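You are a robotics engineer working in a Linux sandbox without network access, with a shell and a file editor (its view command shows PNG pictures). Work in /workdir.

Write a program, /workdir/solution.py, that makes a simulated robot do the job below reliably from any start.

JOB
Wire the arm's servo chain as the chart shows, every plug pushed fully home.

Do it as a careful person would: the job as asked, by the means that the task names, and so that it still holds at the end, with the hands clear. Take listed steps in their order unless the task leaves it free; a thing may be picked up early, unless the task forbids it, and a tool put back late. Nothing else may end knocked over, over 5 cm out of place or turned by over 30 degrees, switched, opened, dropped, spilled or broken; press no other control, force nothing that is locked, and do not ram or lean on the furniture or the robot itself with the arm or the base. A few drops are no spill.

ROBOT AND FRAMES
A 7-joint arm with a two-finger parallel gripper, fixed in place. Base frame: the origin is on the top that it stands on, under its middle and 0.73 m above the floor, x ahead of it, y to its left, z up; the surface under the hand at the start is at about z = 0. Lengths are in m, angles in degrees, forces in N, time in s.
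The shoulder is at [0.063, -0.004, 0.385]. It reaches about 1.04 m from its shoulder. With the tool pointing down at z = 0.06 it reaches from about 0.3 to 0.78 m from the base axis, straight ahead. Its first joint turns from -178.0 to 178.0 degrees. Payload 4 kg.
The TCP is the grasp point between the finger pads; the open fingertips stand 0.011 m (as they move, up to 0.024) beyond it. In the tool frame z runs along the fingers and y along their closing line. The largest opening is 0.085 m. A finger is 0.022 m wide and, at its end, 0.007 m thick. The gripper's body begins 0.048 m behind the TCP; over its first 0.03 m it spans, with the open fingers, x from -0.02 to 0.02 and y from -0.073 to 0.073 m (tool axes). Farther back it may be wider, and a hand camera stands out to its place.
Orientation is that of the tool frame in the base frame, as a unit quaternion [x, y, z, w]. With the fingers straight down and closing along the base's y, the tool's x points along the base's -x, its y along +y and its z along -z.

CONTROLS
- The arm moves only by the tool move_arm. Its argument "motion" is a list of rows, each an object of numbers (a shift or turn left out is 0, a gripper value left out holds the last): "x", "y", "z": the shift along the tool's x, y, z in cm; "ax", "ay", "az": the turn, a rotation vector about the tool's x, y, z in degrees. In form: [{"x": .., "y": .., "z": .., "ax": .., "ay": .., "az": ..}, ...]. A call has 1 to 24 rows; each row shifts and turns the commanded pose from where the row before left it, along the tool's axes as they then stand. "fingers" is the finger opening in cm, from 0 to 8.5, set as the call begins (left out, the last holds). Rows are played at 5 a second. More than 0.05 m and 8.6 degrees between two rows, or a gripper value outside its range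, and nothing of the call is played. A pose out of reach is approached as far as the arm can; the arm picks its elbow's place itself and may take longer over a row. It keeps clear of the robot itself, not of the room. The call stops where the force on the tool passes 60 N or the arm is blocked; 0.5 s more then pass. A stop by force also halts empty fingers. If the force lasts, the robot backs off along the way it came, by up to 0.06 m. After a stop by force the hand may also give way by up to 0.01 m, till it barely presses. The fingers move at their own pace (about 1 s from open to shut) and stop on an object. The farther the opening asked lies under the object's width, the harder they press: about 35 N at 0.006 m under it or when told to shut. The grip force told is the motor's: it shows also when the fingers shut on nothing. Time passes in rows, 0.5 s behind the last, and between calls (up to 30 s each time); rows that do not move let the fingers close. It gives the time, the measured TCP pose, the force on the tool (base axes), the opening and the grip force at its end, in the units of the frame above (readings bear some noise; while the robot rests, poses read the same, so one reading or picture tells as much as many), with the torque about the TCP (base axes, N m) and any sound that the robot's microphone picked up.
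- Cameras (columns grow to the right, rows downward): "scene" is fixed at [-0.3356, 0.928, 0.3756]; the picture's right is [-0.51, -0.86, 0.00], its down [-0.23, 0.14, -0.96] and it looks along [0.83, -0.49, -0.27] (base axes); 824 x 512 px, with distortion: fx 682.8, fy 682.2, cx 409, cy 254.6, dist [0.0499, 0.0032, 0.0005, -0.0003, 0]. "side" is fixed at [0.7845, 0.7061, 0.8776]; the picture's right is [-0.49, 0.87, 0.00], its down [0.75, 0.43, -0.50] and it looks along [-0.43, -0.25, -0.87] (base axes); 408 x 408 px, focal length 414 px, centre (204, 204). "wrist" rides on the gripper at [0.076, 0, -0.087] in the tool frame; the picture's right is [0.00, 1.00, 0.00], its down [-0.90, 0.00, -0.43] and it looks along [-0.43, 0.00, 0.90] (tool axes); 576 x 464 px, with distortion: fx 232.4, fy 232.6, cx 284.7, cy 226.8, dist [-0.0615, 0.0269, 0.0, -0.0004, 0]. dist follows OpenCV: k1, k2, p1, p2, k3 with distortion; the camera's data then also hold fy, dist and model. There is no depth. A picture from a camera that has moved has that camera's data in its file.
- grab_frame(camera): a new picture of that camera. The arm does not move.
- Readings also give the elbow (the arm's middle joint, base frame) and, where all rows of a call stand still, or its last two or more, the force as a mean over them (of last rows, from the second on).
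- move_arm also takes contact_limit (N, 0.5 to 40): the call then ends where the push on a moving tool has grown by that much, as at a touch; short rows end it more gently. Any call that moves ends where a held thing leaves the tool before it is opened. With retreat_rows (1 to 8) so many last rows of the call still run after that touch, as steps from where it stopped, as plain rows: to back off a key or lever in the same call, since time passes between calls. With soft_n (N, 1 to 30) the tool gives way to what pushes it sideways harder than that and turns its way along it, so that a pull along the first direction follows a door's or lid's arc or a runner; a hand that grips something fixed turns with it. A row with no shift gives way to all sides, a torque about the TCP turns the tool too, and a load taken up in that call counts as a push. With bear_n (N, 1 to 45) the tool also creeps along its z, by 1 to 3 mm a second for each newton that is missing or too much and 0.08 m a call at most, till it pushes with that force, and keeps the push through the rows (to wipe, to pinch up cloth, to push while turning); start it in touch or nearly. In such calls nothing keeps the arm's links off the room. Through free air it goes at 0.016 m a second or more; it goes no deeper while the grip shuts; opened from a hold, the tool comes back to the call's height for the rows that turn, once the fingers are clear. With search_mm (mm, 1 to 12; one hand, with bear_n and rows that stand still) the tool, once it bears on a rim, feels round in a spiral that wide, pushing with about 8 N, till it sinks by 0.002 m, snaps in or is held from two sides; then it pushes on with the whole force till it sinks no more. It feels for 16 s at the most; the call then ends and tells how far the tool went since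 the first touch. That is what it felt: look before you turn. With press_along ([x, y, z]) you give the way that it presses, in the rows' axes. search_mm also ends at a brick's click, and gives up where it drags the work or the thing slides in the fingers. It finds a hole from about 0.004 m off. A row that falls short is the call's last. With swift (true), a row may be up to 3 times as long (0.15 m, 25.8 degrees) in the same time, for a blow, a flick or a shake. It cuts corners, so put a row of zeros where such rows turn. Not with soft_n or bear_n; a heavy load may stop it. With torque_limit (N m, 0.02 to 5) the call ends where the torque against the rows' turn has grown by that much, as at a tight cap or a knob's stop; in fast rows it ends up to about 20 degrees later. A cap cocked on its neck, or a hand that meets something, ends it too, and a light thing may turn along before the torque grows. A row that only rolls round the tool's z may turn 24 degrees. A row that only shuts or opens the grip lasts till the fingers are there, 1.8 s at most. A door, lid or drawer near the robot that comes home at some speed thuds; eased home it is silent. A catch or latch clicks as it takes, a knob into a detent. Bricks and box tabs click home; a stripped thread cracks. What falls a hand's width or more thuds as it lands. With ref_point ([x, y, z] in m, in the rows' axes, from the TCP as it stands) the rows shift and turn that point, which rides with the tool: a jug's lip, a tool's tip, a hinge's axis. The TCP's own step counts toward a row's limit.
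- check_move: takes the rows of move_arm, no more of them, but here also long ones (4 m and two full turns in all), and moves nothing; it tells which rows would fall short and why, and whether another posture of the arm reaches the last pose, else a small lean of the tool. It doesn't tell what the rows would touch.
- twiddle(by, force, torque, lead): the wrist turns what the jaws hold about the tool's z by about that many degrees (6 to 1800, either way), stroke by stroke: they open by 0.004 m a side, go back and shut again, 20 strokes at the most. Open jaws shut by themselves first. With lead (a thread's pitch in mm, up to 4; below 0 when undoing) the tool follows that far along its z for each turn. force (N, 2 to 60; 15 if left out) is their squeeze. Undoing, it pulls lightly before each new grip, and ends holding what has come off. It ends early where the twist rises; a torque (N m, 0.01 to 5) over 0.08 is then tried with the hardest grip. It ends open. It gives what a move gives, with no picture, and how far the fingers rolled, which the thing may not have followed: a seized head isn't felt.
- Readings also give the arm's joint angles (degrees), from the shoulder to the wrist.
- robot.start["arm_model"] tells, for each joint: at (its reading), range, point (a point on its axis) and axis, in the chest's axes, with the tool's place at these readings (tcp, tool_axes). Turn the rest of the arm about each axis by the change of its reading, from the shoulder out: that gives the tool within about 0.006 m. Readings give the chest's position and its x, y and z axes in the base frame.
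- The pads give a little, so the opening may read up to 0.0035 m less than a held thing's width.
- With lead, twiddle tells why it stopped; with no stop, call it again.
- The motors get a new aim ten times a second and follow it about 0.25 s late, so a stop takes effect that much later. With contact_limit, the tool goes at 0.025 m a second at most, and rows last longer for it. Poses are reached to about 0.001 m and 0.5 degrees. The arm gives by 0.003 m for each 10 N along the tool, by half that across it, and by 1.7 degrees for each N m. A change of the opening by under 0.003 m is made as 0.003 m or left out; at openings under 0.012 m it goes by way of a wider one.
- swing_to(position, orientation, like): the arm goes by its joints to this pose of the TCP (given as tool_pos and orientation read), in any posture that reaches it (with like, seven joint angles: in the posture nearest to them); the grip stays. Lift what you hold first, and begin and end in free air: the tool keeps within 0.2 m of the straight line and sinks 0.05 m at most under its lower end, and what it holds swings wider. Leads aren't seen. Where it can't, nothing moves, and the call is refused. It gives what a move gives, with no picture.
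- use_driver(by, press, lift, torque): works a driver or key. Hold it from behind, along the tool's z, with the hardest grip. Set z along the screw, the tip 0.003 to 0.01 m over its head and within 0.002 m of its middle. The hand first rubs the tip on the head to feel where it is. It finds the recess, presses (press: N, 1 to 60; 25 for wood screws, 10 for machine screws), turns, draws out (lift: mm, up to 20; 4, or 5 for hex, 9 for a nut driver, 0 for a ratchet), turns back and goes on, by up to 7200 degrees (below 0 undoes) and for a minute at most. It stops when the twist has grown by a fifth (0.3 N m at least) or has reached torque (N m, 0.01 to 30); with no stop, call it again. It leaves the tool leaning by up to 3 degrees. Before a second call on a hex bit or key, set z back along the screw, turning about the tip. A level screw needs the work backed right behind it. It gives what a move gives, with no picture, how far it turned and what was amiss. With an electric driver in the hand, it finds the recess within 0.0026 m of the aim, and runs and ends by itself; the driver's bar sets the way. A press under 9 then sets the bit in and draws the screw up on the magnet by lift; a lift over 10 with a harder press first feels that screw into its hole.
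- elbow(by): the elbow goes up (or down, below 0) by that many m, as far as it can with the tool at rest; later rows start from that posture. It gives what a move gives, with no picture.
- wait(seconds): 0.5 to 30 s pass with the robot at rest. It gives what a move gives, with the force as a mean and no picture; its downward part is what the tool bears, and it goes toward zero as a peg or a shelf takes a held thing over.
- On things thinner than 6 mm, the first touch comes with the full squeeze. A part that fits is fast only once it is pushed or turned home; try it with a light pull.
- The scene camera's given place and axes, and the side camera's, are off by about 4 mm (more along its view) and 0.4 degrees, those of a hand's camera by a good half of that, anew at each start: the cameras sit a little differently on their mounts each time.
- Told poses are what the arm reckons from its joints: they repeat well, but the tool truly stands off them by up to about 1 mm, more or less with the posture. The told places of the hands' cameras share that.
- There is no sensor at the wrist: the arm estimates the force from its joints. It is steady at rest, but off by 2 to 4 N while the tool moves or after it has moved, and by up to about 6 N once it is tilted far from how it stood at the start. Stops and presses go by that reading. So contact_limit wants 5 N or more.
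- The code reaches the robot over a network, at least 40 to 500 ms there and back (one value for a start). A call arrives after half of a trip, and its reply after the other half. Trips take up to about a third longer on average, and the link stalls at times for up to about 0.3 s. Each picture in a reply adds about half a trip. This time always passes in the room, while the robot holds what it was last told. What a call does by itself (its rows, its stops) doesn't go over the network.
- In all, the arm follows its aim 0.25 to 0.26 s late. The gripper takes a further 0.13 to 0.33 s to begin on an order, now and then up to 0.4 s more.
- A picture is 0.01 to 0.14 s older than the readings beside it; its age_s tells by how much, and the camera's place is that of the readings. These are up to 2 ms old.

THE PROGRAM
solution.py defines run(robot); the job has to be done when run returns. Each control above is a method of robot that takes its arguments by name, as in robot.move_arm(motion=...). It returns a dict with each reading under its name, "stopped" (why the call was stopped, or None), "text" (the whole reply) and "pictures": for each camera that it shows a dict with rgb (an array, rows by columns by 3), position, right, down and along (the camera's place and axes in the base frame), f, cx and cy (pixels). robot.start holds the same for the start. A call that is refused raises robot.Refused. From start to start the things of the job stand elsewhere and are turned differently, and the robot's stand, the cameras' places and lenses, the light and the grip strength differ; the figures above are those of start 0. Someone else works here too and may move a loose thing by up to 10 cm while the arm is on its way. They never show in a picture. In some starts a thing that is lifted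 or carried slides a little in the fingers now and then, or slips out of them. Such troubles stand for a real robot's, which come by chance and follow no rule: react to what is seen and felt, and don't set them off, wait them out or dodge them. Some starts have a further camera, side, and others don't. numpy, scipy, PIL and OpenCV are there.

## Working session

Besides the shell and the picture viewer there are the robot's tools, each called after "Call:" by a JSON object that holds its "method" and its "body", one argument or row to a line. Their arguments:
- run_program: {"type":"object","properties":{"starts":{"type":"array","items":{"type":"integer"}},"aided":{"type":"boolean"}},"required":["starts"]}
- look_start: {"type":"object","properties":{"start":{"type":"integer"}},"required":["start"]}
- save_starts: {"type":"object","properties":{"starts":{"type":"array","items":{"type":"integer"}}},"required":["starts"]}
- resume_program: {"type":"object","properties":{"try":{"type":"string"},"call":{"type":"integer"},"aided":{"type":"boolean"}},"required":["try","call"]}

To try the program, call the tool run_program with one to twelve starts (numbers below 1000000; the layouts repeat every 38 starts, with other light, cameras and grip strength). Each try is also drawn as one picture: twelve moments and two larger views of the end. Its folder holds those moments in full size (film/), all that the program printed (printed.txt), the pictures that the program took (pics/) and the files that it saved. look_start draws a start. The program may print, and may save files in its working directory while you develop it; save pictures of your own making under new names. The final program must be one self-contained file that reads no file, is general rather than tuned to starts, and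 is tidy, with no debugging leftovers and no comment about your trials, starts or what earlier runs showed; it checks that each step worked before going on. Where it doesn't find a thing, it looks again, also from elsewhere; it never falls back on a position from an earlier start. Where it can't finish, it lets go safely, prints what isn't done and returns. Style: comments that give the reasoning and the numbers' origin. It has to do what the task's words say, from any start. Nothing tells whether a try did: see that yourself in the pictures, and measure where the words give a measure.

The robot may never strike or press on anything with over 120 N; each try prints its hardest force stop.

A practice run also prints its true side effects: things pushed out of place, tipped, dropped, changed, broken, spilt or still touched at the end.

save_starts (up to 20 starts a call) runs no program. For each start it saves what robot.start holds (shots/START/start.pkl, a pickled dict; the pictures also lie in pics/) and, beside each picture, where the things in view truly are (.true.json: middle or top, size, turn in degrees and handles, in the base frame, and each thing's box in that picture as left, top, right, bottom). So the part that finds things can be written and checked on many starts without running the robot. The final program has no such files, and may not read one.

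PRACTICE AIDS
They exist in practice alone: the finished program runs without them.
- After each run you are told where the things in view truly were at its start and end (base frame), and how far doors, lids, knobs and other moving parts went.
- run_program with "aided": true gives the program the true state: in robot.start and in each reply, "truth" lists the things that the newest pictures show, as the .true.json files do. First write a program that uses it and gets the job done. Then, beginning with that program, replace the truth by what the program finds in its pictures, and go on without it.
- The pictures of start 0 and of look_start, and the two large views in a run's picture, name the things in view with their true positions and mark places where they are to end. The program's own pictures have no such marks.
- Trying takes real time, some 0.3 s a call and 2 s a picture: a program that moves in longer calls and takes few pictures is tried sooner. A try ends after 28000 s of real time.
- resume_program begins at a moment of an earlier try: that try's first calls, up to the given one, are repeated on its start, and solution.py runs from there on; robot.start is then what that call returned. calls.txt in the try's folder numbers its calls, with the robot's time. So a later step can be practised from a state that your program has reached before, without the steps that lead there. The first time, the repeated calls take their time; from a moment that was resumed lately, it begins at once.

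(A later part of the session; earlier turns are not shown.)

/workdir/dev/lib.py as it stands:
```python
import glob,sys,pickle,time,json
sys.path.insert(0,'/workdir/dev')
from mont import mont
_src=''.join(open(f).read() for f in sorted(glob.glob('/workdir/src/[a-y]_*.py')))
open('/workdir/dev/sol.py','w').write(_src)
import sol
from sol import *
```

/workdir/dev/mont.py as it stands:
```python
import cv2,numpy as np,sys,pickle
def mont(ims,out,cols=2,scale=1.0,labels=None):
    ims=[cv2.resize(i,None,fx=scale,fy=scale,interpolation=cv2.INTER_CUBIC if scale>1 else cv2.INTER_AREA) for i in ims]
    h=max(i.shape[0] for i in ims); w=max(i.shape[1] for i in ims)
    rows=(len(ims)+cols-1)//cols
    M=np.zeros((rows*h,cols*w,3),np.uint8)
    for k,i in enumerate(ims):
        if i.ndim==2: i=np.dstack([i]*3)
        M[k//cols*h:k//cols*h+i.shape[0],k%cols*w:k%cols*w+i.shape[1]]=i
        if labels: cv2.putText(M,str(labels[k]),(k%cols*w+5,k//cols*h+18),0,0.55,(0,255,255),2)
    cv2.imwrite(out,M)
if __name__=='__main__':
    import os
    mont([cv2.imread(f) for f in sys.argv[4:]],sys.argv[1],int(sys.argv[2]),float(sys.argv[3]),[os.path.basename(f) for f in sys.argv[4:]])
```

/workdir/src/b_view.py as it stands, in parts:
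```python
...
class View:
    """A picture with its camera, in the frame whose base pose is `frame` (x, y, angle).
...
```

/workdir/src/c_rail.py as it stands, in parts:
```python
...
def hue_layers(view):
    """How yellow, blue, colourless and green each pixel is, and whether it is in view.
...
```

Call:
{"method": "run_program", "body": {
  "starts": [0,4,15,28],
  "aided": true
}}

```text
start 0: the program crashed; ended at 5 s after 3 calls; force stops 0; side effects: none; picture: runs/008_start0/film.png
truly, at the start (base frame, m): power lead middle [0.614, 0.551, 0.003]; power plug middle [0.598, 0.446, 0.008], turned 158.0 degrees; power plug middle [0.553, 0.464, 0.008], turned 158.0 degrees; bus lead middle [0.427, 0.568, 0.003]; bus plug middle [0.458, 0.465, 0.008], turned -176.0 degrees; bus plug middle [0.41, 0.462, 0.008], turned -176.0 degrees; bus lead middle [0.328, 0.503, 0.003]; bus plug middle [0.357, 0.399, 0.008], turned -177.0 degrees; bus plug middle [0.309, 0.397, 0.008], turned -177.0 degrees; bus lead middle [0.181, 0.55, 0.004]; bus plug middle [0.208, 0.446, 0.008], turned -178.0 degrees; bus plug middle [0.159, 0.444, 0.008], turned -179.0 degrees; bus lead middle [0.137, 0.473, 0.003]; bus plug middle [0.192, 0.38, 0.008], turned -164.0 degrees; bus plug middle [0.146, 0.366, 0.008], turned -162.0 degrees; wiring chart middle [0.345, 0.107, 0.133], turned 169.0 degrees
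truly, at the end (base frame, m): power lead middle [0.614, 0.551, 0.003]; power plug middle [0.598, 0.446, 0.008], turned 158.0 degrees; power plug middle [0.553, 0.464, 0.008], turned 158.0 degrees; bus lead middle [0.427, 0.568, 0.003]; bus plug middle [0.458, 0.465, 0.008], turned -176.0 degrees; bus plug middle [0.41, 0.462, 0.008], turned -176.0 degrees; bus lead middle [0.328, 0.503, 0.003]; bus plug middle [0.357, 0.399, 0.008], turned -177.0 degrees; bus plug middle [0.309, 0.397, 0.008], turned -177.0 degrees; bus lead middle [0.181, 0.55, 0.004]; bus plug middle [0.208, 0.446, 0.008], turned -178.0 degrees; bus plug middle [0.159, 0.444, 0.008], turned -179.0 degrees; bus lead middle [0.137, 0.473, 0.003]; bus plug middle [0.192, 0.38, 0.008], turned -164.0 degrees; bus plug middle [0.146, 0.366, 0.008], turned -162.0 degrees; wiring chart middle [0.345, 0.107, 0.133], turned 169.0 degrees
over [ 0.5 -0.7  0.1] [62.8, 29.3, 9.0, 85.1, -4.9, 66.0, 37.7] [0.159, 0.181, 0.751] None 3.9
elbow [-0.4 -0.   0.3] [62.8, 29.1, 9.0, 85.4, -4.8, 65.9, 37.9] [0.159, 0.1801, 0.7518] None 4.8
[0.57670461 0.32311221 1.58443171] None
Traceback (most recent call last):
  File "solution.py", line 505, in run
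    arm.use_frame(r2)
    ~~~~~~~~~~~~~^^^^
  File "solution.py", line 404, in use_frame
    yaw = self.goal[3] + self.frame[2] - frame[2]
                                         ~~~~~^^^
TypeError: 'NoneType' object is not subscriptable

start 4: the program ran to its end; ended at 28 s after 21 calls; force stops 0; side effects: none; picture: runs/008_start4/film.png
truly, at the start (base frame, m): power lead middle [0.694, 0.092, 0.003]; power plug middle [0.625, 0.013, 0.008], turned 126.0 degrees; power plug middle [0.596, 0.052, 0.008], turned 126.0 degrees; bus lead middle [0.607, 0.126, 0.003]; bus plug middle [0.496, 0.122, 0.008], turned 62.0 degrees; bus plug middle [0.519, 0.164, 0.008], turned 62.0 degrees; bus lead middle [0.622, 0.29, 0.003]; bus plug middle [0.521, 0.254, 0.008], turned 97.0 degrees; bus plug middle [0.515, 0.301, 0.008], turned 97.0 degrees; bus lead middle [0.579, 0.388, 0.003]; bus plug middle [0.476, 0.363, 0.008], turned 95.0 degrees; bus plug middle [0.473, 0.406, 0.008], turned 88.0 degrees; bus lead middle [0.621, 0.458, 0.003]; bus plug middle [0.513, 0.474, 0.008], turned 69.0 degrees; bus plug middle [0.533, 0.517, 0.008], turned 69.0 degrees; target cube middle [0.557, -0.19, 0.016], turned 87.0 degrees
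truly, at the end (base frame, m): power lead middle [0.694, 0.092, 0.003]; power plug middle [0.625, 0.013, 0.008], turned 126.0 degrees; power plug middle [0.596, 0.052, 0.008], turned 126.0 degrees; bus lead middle [0.607, 0.126, 0.003]; bus plug middle [0.496, 0.122, 0.008], turned 62.0 degrees; bus plug middle [0.519, 0.164, 0.008], turned 62.0 degrees; bus lead middle [0.622, 0.29, 0.003]; bus plug middle [0.521, 0.254, 0.008], turned 97.0 degrees; bus plug middle [0.515, 0.301, 0.008], turned 97.0 degrees; bus lead middle [0.579, 0.388, 0.003]; bus plug middle [0.476, 0.363, 0.008], turned 95.0 degrees; bus plug middle [0.473, 0.406, 0.008], turned 88.0 degrees; bus lead middle [0.621, 0.458, 0.003]; bus plug middle [0.513, 0.474, 0.008], turned 69.0 degrees; bus plug middle [0.533, 0.517, 0.008], turned 69.0 degrees; target cube middle [0.557, -0.19, 0.016], turned 87.0 degrees
over [0.2 0.5 0.2] [20.2, 33.5, -17.5, 79.5, 10.5, 68.5, -37.7] [0.2778, 0.0738, 0.7371] None 6.3
elbow [0.2 0.  0.2] [20.1, 33.4, -17.5, 79.6, 10.5, 68.4, -37.5] [0.2778, 0.0738, 0.7371] None 7.2
[0.41407143 0.00971429 0.01807662] [0.422      0.0145     0.01163553]
cal [-0.1 -0.   0.4] [2.9, 48.7, -19.9, 91.6, 20.8, 63.3, -1.2] [0.3751, 0.01, 0.664] None 9.6
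cal [0.5 0.1 0.2] [5.4, 47.4, -12.9, 92.4, -5.4, 55.5, -41.1] [0.3679, 0.024, 0.6711] None 12.1
cal [1.1 0.2 0.2] [19.1, 55.5, -17.6, 74.2, 4.5, 69.2, -33.0] [0.3891, 0.1078, 0.6251] None 13.8
cal [ 0.9 -0.1  0.2] [33.7, 64.9, -20.3, 52.4, 13.1, 84.5, -18.4] [0.379, 0.2061, 0.5652] None 15.4
cal [ 0.7 -0.2  1.5] [33.9, 62.5, -15.3, 56.5, -6.0, 68.5, -68.9] [0.3719, 0.203, 0.5811] None 17.9
(array([ 0.41468477,  0.00492436, -0.00140726]), array([-0.00150234,  0.00122856, -0.0033501 , -0.00074285,  0.00142557,
        0.00061281]))
sur [ 0.1 -0.   0.8] [44.5, 52.8, -10.4, 64.8, 12.0, 61.4, -56.5] [0.302, 0.2301, 0.64] None 21.7
sur [0.2 0.4 0.1] [36.3, 44.9, -4.0, 86.7, 19.5, 38.0, -53.2] [0.302, 0.1709, 0.683] None 23.4
sur [-0.  -0.   0.8] [16.8, 34.7, -13.3, 104.4, 13.9, 39.5, -38.1] [0.29, 0.0639, 0.731] None 25.4
sur [ 0.4 -0.4  0.2] [2.4, 34.9, -8.8, 110.2, 20.2, 21.4, -26.8] [0.2998, 0.0039, 0.731] None 27.3

start 15: the program ran to its end; ended at 26 s after 21 calls; force stops 0; side effects: none; picture: runs/008_start15/film.png
truly, at the start (base frame, m): power lead middle [0.603, -0.619, 0.003]; power plug middle [0.515, -0.67, 0.008], turned 104.0 degrees; power plug middle [0.495, -0.627, 0.008], turned 103.0 degrees; bus lead middle [0.603, -0.586, 0.006]; bus plug middle [0.5, -0.543, 0.008], turned 55.0 degrees; bus plug middle [0.534, -0.511, 0.008], turned 63.0 degrees; bus lead middle [0.615, -0.473, 0.003]; bus plug middle [0.51, -0.452, 0.008], turned 66.0 degrees; bus plug middle [0.529, -0.408, 0.008], turned 66.0 degrees; bus lead middle [0.654, -0.295, 0.003]; bus plug middle [0.549, -0.317, 0.008], turned 89.0 degrees; bus plug middle [0.55, -0.269, 0.008], turned 89.0 degrees; bus lead middle [0.58, -0.239, 0.003]; bus plug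 middle [0.471, -0.251, 0.008], turned 76.0 degrees; bus plug middle [0.482, -0.204, 0.008], turned 76.0 degrees; wiring chart middle [0.198, -0.415, 0.133], turned 80.0 degrees
truly, at the end (base frame, m): power lead middle [0.603, -0.619, 0.003]; power plug middle [0.515, -0.67, 0.008], turned 104.0 degrees; power plug middle [0.495, -0.627, 0.008], turned 103.0 degrees; bus lead middle [0.603, -0.586, 0.006]; bus plug middle [0.5, -0.543, 0.008], turned 55.0 degrees; bus plug middle [0.534, -0.511, 0.008], turned 63.0 degrees; bus lead middle [0.615, -0.473, 0.003]; bus plug middle [0.51, -0.452, 0.008], turned 66.0 degrees; bus plug middle [0.529, -0.408, 0.008], turned 66.0 degrees; bus lead middle [0.654, -0.295, 0.003]; bus plug middle [0.549, -0.317, 0.008], turned 89.0 degrees; bus plug middle [0.55, -0.269, 0.008], turned 89.0 degrees; bus lead middle [0.58, -0.239, 0.003]; bus plug middle [0.471, -0.251, 0.008], turned 76.0 degrees; bus plug middle [0.482, -0.204, 0.008], turned 76.0 degrees; target cube middle [0.557, -0.89, 0.016], turned 87.0 degrees
over [ 0.7 -0.6  0.4] [-55.4, 54.1, -32.6, 43.4, 26.0, 87.7, 34.9] [0.2469, -0.2832, 0.6339] None 6.3
elbow [ 0.4 -0.4  0.9] [-49.8, 51.4, -13.8, 44.3, 10.8, 85.2, 41.2] [0.2671, -0.254, 0.6492] None 7.9
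[ 0.42014286 -0.70271429  0.01620663] [ 0.426      -0.6865      0.01308997]
cal [ 0.8 -0.7  1.2] [-49.4, 75.8, -6.7, 23.6, 26.0, 85.6, 75.1] [0.3211, -0.3129, 0.4891] None 10.2
cal [ 1.3 -1.   2. ] [-50.3, 76.6, -6.7, 21.8, 13.1, 100.8, 18.7] [0.3171, -0.3179, 0.4831] None 12.5
cal [ 0.4 -0.9  0.6] [-42.3, 65.8, -8.7, 47.4, 20.6, 84.0, 33.3] [0.34, -0.2621, 0.558] None 14.1
cal [ 0.3 -0.2  0.5] [-35.1, 52.3, -12.4, 80.1, 30.2, 63.2, 39.9] [0.3291, -0.1948, 0.6429] None 15.6
cal [ 0.5 -0.9  0.6] [-33.6, 52.6, -7.0, 78.3, 5.7, 69.4, -3.8] [0.3349, -0.1889, 0.6409] None 17.9
(array([ 4.15279970e-01, -6.95979585e-01,  5.30394336e-04]), array([-0.00072392,  0.00130809, -0.00257814,  0.00091856, -0.00075482,
       -0.00378333]))
sur [ 0.  -0.8  1.1] [-41.5, 37.2, -16.3, 100.0, 12.9, 42.2, 19.1] [0.246, -0.1721, 0.7211] None 21.6
sur [ 0.7 -0.8  0.4] [-53.0, 49.3, -21.2, 80.7, 9.9, 40.8, 33.6] [0.2461, -0.2569, 0.661] None 23.1
sur [ 1.  -0.5  0.9] [-58.5, 58.4, -16.9, 53.8, 12.9, 67.7, 45.2] [0.242, -0.308, 0.6069] None 24.8
sur [1.7 0.2 0.4] [-60.4, 74.6, -20.8, 21.3, 7.9, 76.8, 54.9] [0.255, -0.355, 0.4991] None 26.1

start 28: the program ran to its end; ended at 28 s after 21 calls; force stops 0; side effects: none; picture: runs/008_start28/film.png
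truly, at the start (base frame, m): power lead middle [0.886, -0.06, 0.003]; power plug middle [0.857, -0.162, 0.008], turned 151.0 degrees; power plug middle [0.815, -0.139, 0.008], turned 151.0 degrees; bus lead middle [0.796, 0.028, 0.003]; bus plug middle [0.746, -0.067, 0.008], turned 139.0 degrees; bus plug middle [0.709, -0.036, 0.008], turned 139.0 degrees; bus lead middle [0.721, 0.137, 0.003]; bus plug middle [0.708, 0.031, 0.008], turned 160.0 degrees; bus plug middle [0.663, 0.047, 0.008], turned 160.0 degrees; bus lead middle [0.61, 0.236, 0.003]; bus plug middle [0.594, 0.129, 0.008], turned 159.0 degrees; bus plug middle [0.549, 0.147, 0.008], turned 159.0 degrees; bus lead middle [0.601, 0.337, 0.003]; bus plug middle [0.545, 0.245, 0.008], turned 136.0 degrees; bus plug middle [0.511, 0.278, 0.008], turned 136.0 degrees; wiring chart middle [0.481, -0.186, 0.133], turned 132.0 degrees
truly, at the end (base frame, m): power lead middle [0.886, -0.06, 0.003]; power plug middle [0.857, -0.162, 0.008], turned 151.0 degrees; power plug middle [0.815, -0.139, 0.008], turned 151.0 degrees; bus lead middle [0.796, 0.028, 0.003]; bus plug middle [0.746, -0.067, 0.008], turned 139.0 degrees; bus plug middle [0.709, -0.036, 0.008], turned 139.0 degrees; bus lead middle [0.721, 0.137, 0.003]; bus plug middle [0.708, 0.031, 0.008], turned 160.0 degrees; bus plug middle [0.663, 0.047, 0.008], turned 160.0 degrees; bus lead middle [0.61, 0.236, 0.003]; bus plug middle [0.594, 0.129, 0.008], turned 159.0 degrees; bus plug middle [0.549, 0.147, 0.008], turned 159.0 degrees; bus lead middle [0.601, 0.337, 0.003]; bus plug middle [0.545, 0.245, 0.008], turned 136.0 degrees; bus plug middle [0.511, 0.278, 0.008], turned 136.0 degrees; target cube middle [1.023, -0.236, 0.016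], turned 132.0 degrees
over [-0.1  0.1  0.4] [0.3, 50.9, -5.7, 44.5, 4.4, 84.9, 41.3] [0.3862, -0.0037, 0.651] None 5.0
elbow [0.1 0.3 0.6] [0.3, 50.7, -5.8, 44.8, 4.5, 84.7, 41.4] [0.3849, -0.0038, 0.6521] None 6.0
[ 0.8102683  -0.21489866  0.79695507] [ 0.78760614 -0.19341217  0.78539816]
cal [-0.2  0.  -0.3] [-1.0, 74.8, -0.3, 25.8, 19.7, 84.8, 73.4] [0.4659, -0.0131, 0.4951] None 8.7
cal [0.1 0.  0.7] [-2.0, 75.2, -0.7, 24.9, 6.4, 99.1, 16.4] [0.466, -0.0201, 0.4929] None 11.3
cal [0.3 0.4 0.6] [7.5, 63.9, -3.3, 51.1, 14.6, 82.0, 31.7] [0.4349, 0.0441, 0.5697] None 13.1
cal [0.1 0.4 1. ] [16.5, 51.8, -7.4, 80.2, 24.7, 63.0, 39.2] [0.378, 0.0879, 0.6459] None 15.0
cal [0.1 0.2 0.9] [18.4, 52.3, -1.1, 78.3, -0.4, 69.6, -4.2] [0.3781, 0.1, 0.642] None 17.6
(array([ 0.78569755, -0.19861192,  0.7847694 ]), array([-0.00033008, -0.00065274,  0.00392923,  0.00220747,  0.00345052,
        0.00194059]))
sur [0.5 0.2 0.5] [13.2, 36.0, -10.1, 101.1, 7.3, 40.9, 18.2] [0.3012, 0.0511, 0.7258] None 21.6
sur [ 0.1 -0.5  0.4] [-1.0, 47.1, -15.9, 83.9, 4.5, 38.2, 32.9] [0.3669, -0.0109, 0.672] None 23.4
sur [ 0.1 -0.5  0.6] [-8.7, 54.6, -12.1, 61.3, 8.4, 63.0, 43.0] [0.3968, -0.057, 0.6298] None 25.6
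sur [ 0.5  0.7 -0.3] [-11.9, 73.9, -16.3, 22.5, 3.5, 75.4, 53.1] [0.454, -0.089, 0.503] None 27.4
```

```bash
cd /workdir; ls runs
```

```text
003_start0
004_start0
005_start0
006_start0
007_start0
008_start0
008_start15
008_start28
008_start4
```

```bash
cd /workdir/dev; cat > t4.py <<'EOF'
from lib import *
import os
def load(d,n):
    p=json.load(open(f'{d}/pics/{n}.json')); p['rgb']=cv2.imread(f'{d}/pics/{n}.png')[...,::-1].copy(); return p
d='/workdir/runs/008_start0'
n=sorted(f[:-4] for f in os.listdir(d+'/pics') if f.endswith('wrist.png'))[-1]
v=View(load(d,n)); L=hue_layers(v)
ims=[v.rgb[...,::-1].astype(np.uint8),(L[...,[1,3,0]]*255).astype(np.uint8)]
print(v.rgb[200:260:10,200])
log=pickle.load(open('/workdir/runs/008_start28/log.pkl','rb'))
for p in log['over']+log['cal'][:2]+log['sur'][:1]:
    v=View(p); im=v.rgb[...,::-1].astype(np.uint8).copy()
    c,_=cv2.findContours((v.clear<0.5).astype(np.uint8),cv2.RETR_LIST,cv2.CHAIN_APPROX_SIMPLE); cv2.drawContours(im,c,-1,(0,0,255),1)
    ims.append(im)
mont(ims,'/workdir/v/a.png',3,1)
EOF
python3 t4.py
```

```text
[[ 38.  41.  31.]
 [ 20.  21.  16.]
 [ 45.  37.  34.]
 [ 49.  43.  37.]
 [185. 163. 162.]
 [234. 211. 204.]]
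```

View /workdir/v/a.png

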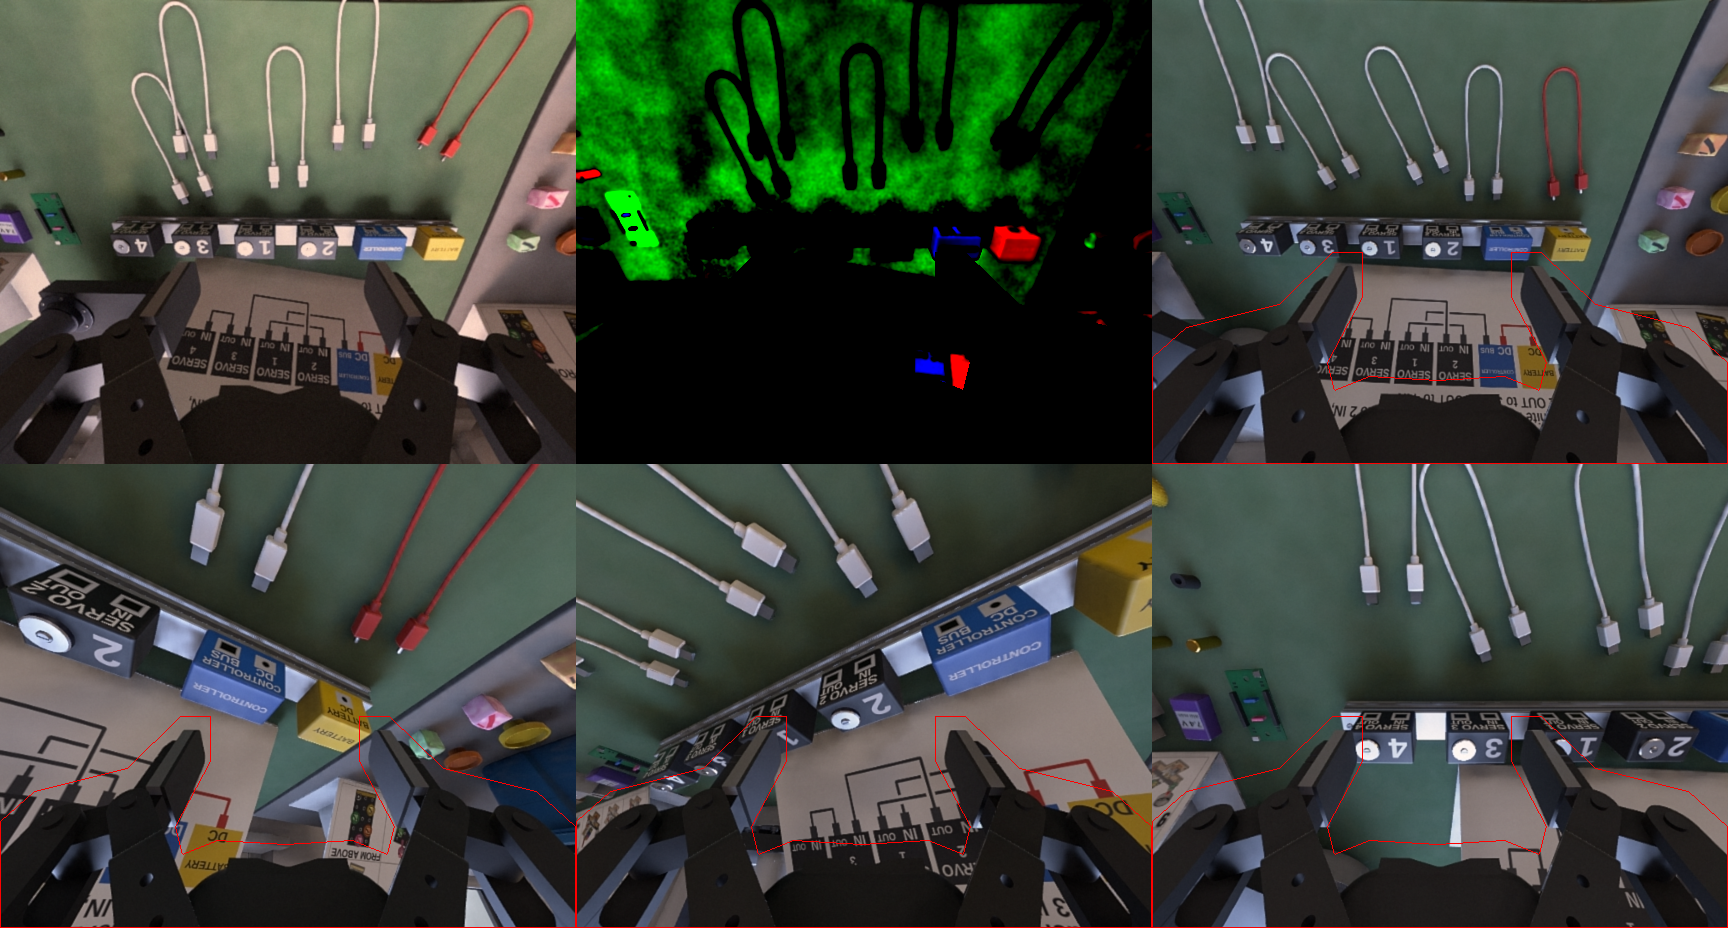

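```bash
cd /workdir && ls -la . src dev runs && cat src/a_head.py src/b_view.py
```

```text
.:
total 60
drwxr-xr-x  9 agent agent  4096 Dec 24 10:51 .
drwxr-xr-x 22 root  root   4096 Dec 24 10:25 ..
drwxr-xr-x  2 agent agent  4096 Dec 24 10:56 dev
drwxr-xr-x  2 agent agent  4096 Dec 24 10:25 pics
drwxr-xr-x 11 agent agent  4096 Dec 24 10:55 runs
drwxr-xr-x 39 agent agent  4096 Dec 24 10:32 shots
-rw-r--r--  1 agent agent 24062 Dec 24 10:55 solution.py
drwxr-xr-x  2 agent agent  4096 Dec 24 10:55 src
drwxr-xr-x  3 agent agent  4096 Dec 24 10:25 start0
drwxr-xr-x  2 agent agent  4096 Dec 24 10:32 v

dev:
total 72
drwxr-xr-x 2 agent agent  4096 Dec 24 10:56 .
drwxr-xr-x 9 agent agent  4096 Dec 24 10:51 ..
-rw-r--r-- 1 agent agent  2875 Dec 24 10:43 base.py
-rw-r--r-- 1 agent agent   779 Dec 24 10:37 geo.py
-rw-r--r-- 1 agent agent   245 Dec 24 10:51 lib.py
-rw-r--r-- 1 agent agent   789 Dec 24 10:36 mont.py
-rw-r--r-- 1 agent agent  2194 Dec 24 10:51 rails.pkl
-rw-r--r-- 1 agent agent  1549 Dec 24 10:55 run_collect.py
-rw-r--r-- 1 agent agent 22513 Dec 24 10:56 sol.py
-rw-r--r-- 1 agent agent   388 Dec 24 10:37 t1.py
-rw-r--r-- 1 agent agent  1057 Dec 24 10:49 t2.py
-rw-r--r-- 1 agent agent  1121 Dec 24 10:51 t3.py
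-rw-r--r-- 1 agent agent   765 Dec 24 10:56 t4.py

runs:
total 44
drwxr-xr-x 11 agent agent 4096 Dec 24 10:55 .
drwxr-xr-x  9 agent agent 4096 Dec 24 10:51 ..
drwxr-xr-x  4 agent agent 4096 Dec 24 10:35 003_start0
drwxr-xr-x  4 agent agent 4096 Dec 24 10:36 004_start0
drwxr-xr-x  4 agent agent 4096 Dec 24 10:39 005_start0
drwxr-xr-x  4 agent agent 4096 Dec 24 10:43 006_start0
drwxr-xr-x  4 agent agent 4096 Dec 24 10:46 007_start0
drwxr-xr-x  4 agent agent 4096 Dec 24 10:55 008_start0
drwxr-xr-x  4 agent agent 4096 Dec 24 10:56 008_start15
drwxr-xr-x  4 agent agent 4096 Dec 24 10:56 008_start28
drwxr-xr-x  4 agent agent 4096 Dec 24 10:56 008_start4

src:
total 36
drwxr-xr-x 2 agent agent  4096 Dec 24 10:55 .
drwxr-xr-x 9 agent agent  4096 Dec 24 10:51 ..
-rw-r--r-- 1 agent agent  3321 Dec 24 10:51 a_head.py
-rw-r--r-- 1 agent agent  3282 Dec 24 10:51 b_view.py
-rw-r--r-- 1 agent agent 10238 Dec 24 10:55 c_rail.py
-rw-r--r-- 1 agent agent  5672 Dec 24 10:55 f_arm.py
"""Wire the servo chain: the red lead from the battery's DC to the controller's DC, then
white leads from BUS to 1 IN, 1 OUT to 2 IN, 2 OUT to 3 IN and 3 OUT to 4 IN.

The program finds the rail of modules, measures its sockets and reads the servos'
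numbers. Before every plug it looks over the bench again, finds the plugs and follows
their cables in 3D, so that it knows which two belong together and what lies in the
fingers' way. It takes a plug from above, pushes it in level till it snaps, and checks.

Units are m, N and rad. After the rail is found, all places are in the rail's frame:
its origin is on the bench under the battery's socket, x points out of the modules'
faces, y along the rail towards the servos, z up.
"""
import itertools
from dataclasses import dataclass, field

import cv2
import numpy as np
from scipy import ndimage, optimize
from scipy.spatial import cKDTree
from scipy.spatial.transform import Rotation

# The rail, as measured in rectified pictures of the hand camera.
MODULE_Y = np.array([0.0, 0.1055, 0.2130, 0.3150, 0.4170, 0.5190])  # battery, controller, servos
MODULE_WIDTH = np.array([0.060, 0.075, 0.064, 0.064, 0.064, 0.064])
MODULE_DEPTH = 0.042
MODULE_TOP = 0.073
SOCKET_Z = 0.0425
SOCKET_Y = np.concatenate([[0.0], (MODULE_Y[1:, None] + [-0.017, 0.017]).ravel()])
DC_SOCKETS = (0, 1)
BUS_SOCKET = 2

# A plug, along its axis from the middle of its body towards the cable.
BODY_HALF = np.array([0.013, 0.008, 0.0075])
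NOSE = {"white": 0.013, "red": 0.010}
SLEEVE_END = 0.021
CABLE_RADIUS = 0.002
CABLE_LENGTH = 0.32

UP = np.array([0.0, 0.0, 1.0])


class Trouble(Exception):
    """A step failed in a way that the program cannot mend."""


def heading(angle):
    """Level unit vectors for angles about z."""
    return np.stack([np.cos(angle), np.sin(angle), np.zeros_like(angle)], axis=-1)


def wrap(angle):
    return (angle + np.pi) % (2 * np.pi) - np.pi


def ramp(value, low, high):
    """0 at low, 1 at high, straight in between."""
    return np.clip((value - low) / (high - low), 0.0, 1.0)


def grid(*axes):
    """All combinations of the values along these axes, one to a row."""
    return np.stack(np.meshgrid(*axes, indexing="ij"), axis=-1).reshape(-1, len(axes))


def spread(reach, step):
    """Evenly spaced values from -reach to reach."""
    count = int(round(reach / step))
    return step * np.arange(-count, count + 1)


def placed(poses, points):
    """Points of a model, shape (m, 3), put at level poses (x, y, angle), shape (..., 3)."""
    poses = np.asarray(poses, float)[..., None, :]
    cos, sin = np.cos(poses[..., 2]), np.sin(poses[..., 2])
    x = poses[..., 0] + cos * points[:, 0] - sin * points[:, 1]
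    y = poses[..., 1] + sin * points[:, 0] + cos * points[:, 1]
    return np.stack([x, y, np.broadcast_to(points[:, 2], x.shape)], axis=-1)


def seen_from(poses, points):
    """The inverse of placed: points in the frames of level poses."""
    poses = np.asarray(poses, float)[..., None, :]
    cos, sin = np.cos(poses[..., 2]), np.sin(poses[..., 2])
    dx, dy = points[:, 0] - poses[..., 0], points[:, 1] - poses[..., 1]
    x, y = cos * dx + sin * dy, cos * dy - sin * dx
    return np.stack([x, y, np.broadcast_to(points[:, 2], x.shape)], axis=-1)


def turn_z(angle):
    return Rotation.from_rotvec(angle * UP).as_matrix()


# ---------------------------------------------------------------------------- pictures

# Half of the outline of the gripper in the hand camera, fingers wide open, with a margin
# for the camera's mount: (column - cx) / f and (row - cy) / f, from the middle outwards.
HAND_OUTLINE = np.array([(0.0, 0.66), (0.29, 0.64), (0.44, 0.70), (0.47, 0.58), (0.32, 0.30),
                         (0.32, 0.11), (0.45, 0.11), (0.68, 0.33), (1.08, 0.43), (1.50, 0.80),
                         (1.50, 1.50), (0.0, 1.50)])


class View:
    """A picture with its camera, in the frame whose base pose is `frame` (x, y, angle).

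    `mount` corrects the told camera: a shift and a rotation vector in its own axes.
    """

    def __init__(self, picture, frame=(0.0, 0.0, 0.0), mount=np.zeros(6), on_hand=True):
        self.picture = picture
        self.rgb = np.asarray(picture["rgb"], np.float32)
        told = Rotation.from_matrix([picture["right"], picture["down"], picture["along"]])
        position = np.asarray(picture["position"], float) + told.as_matrix().T @ mount[:3]
        self.position = seen_from(frame, position[None])[0]
        self.axes = (Rotation.from_rotvec(mount[3:]) * told).as_matrix() @ turn_z(frame[2])
        self.focal = np.array([picture["f"], picture.get("fy", picture["f"])])
        self.centre = np.array([picture["cx"], picture["cy"]])
        self.dist = np.asarray(picture.get("dist", np.zeros(5)), float)
        self.clear = np.ones(self.rgb.shape[:2], np.float32)
        if on_hand:
            for side in (-1, 1):
                outline = HAND_OUTLINE * (side, 1) * self.focal + self.centre
                cv2.fillPoly(self.clear, [outline.round().astype(np.int32)], 0.0)

    def project(self, points):
        """Pixels (column, row) of points; those behind the camera land far outside."""
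        local = (np.asarray(points) - self.position) @ self.axes.T
        depth = np.maximum(local[..., 2], 1e-4)
        x, y = np.clip(local[..., 0] / depth, -3, 3), np.clip(local[..., 1] / depth, -3, 3)
        k1, k2, p1, p2, k3 = self.dist
        r2 = x * x + y * y
        radial = 1 + r2 * (k1 + r2 * (k2 + r2 * k3))
        column = x * radial + 2 * p1 * x * y + p2 * (r2 + 2 * x * x)
        row = y * radial + p1 * (r2 + 2 * y * y) + 2 * p2 * x * y
        pixels = np.stack([column, row], axis=-1) * self.focal + self.centre
        return np.where(local[..., 2:] > 1e-3, pixels, -1e4)

    def sample(self, image, points):
        """The values of an image of this view at points, 0 outside the picture."""
        pixels = self.project(points).astype(np.float32)
        flat = pixels.reshape(-1, 2)
        count = len(flat)
        width = 1024  # remap takes no map with a side over 32767
        flat = np.pad(flat, ((0, -count % width), (0, 0))).reshape(-1, width, 2)
        values = cv2.remap(image, flat, None, cv2.INTER_LINEAR)
        return values.reshape(-1, *image.shape[2:])[:count].reshape(pixels.shape[:-1] + image.shape[2:])


def plane(origin, across, down, columns, rows):
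    """Points of a flat patch: origin + columns[i] * across + rows[j] * down, at [j, i]."""
    return (np.asarray(origin, float) + columns[None, :, None] * np.asarray(across, float)
            + rows[:, None, None] * np.asarray(down, float))
```

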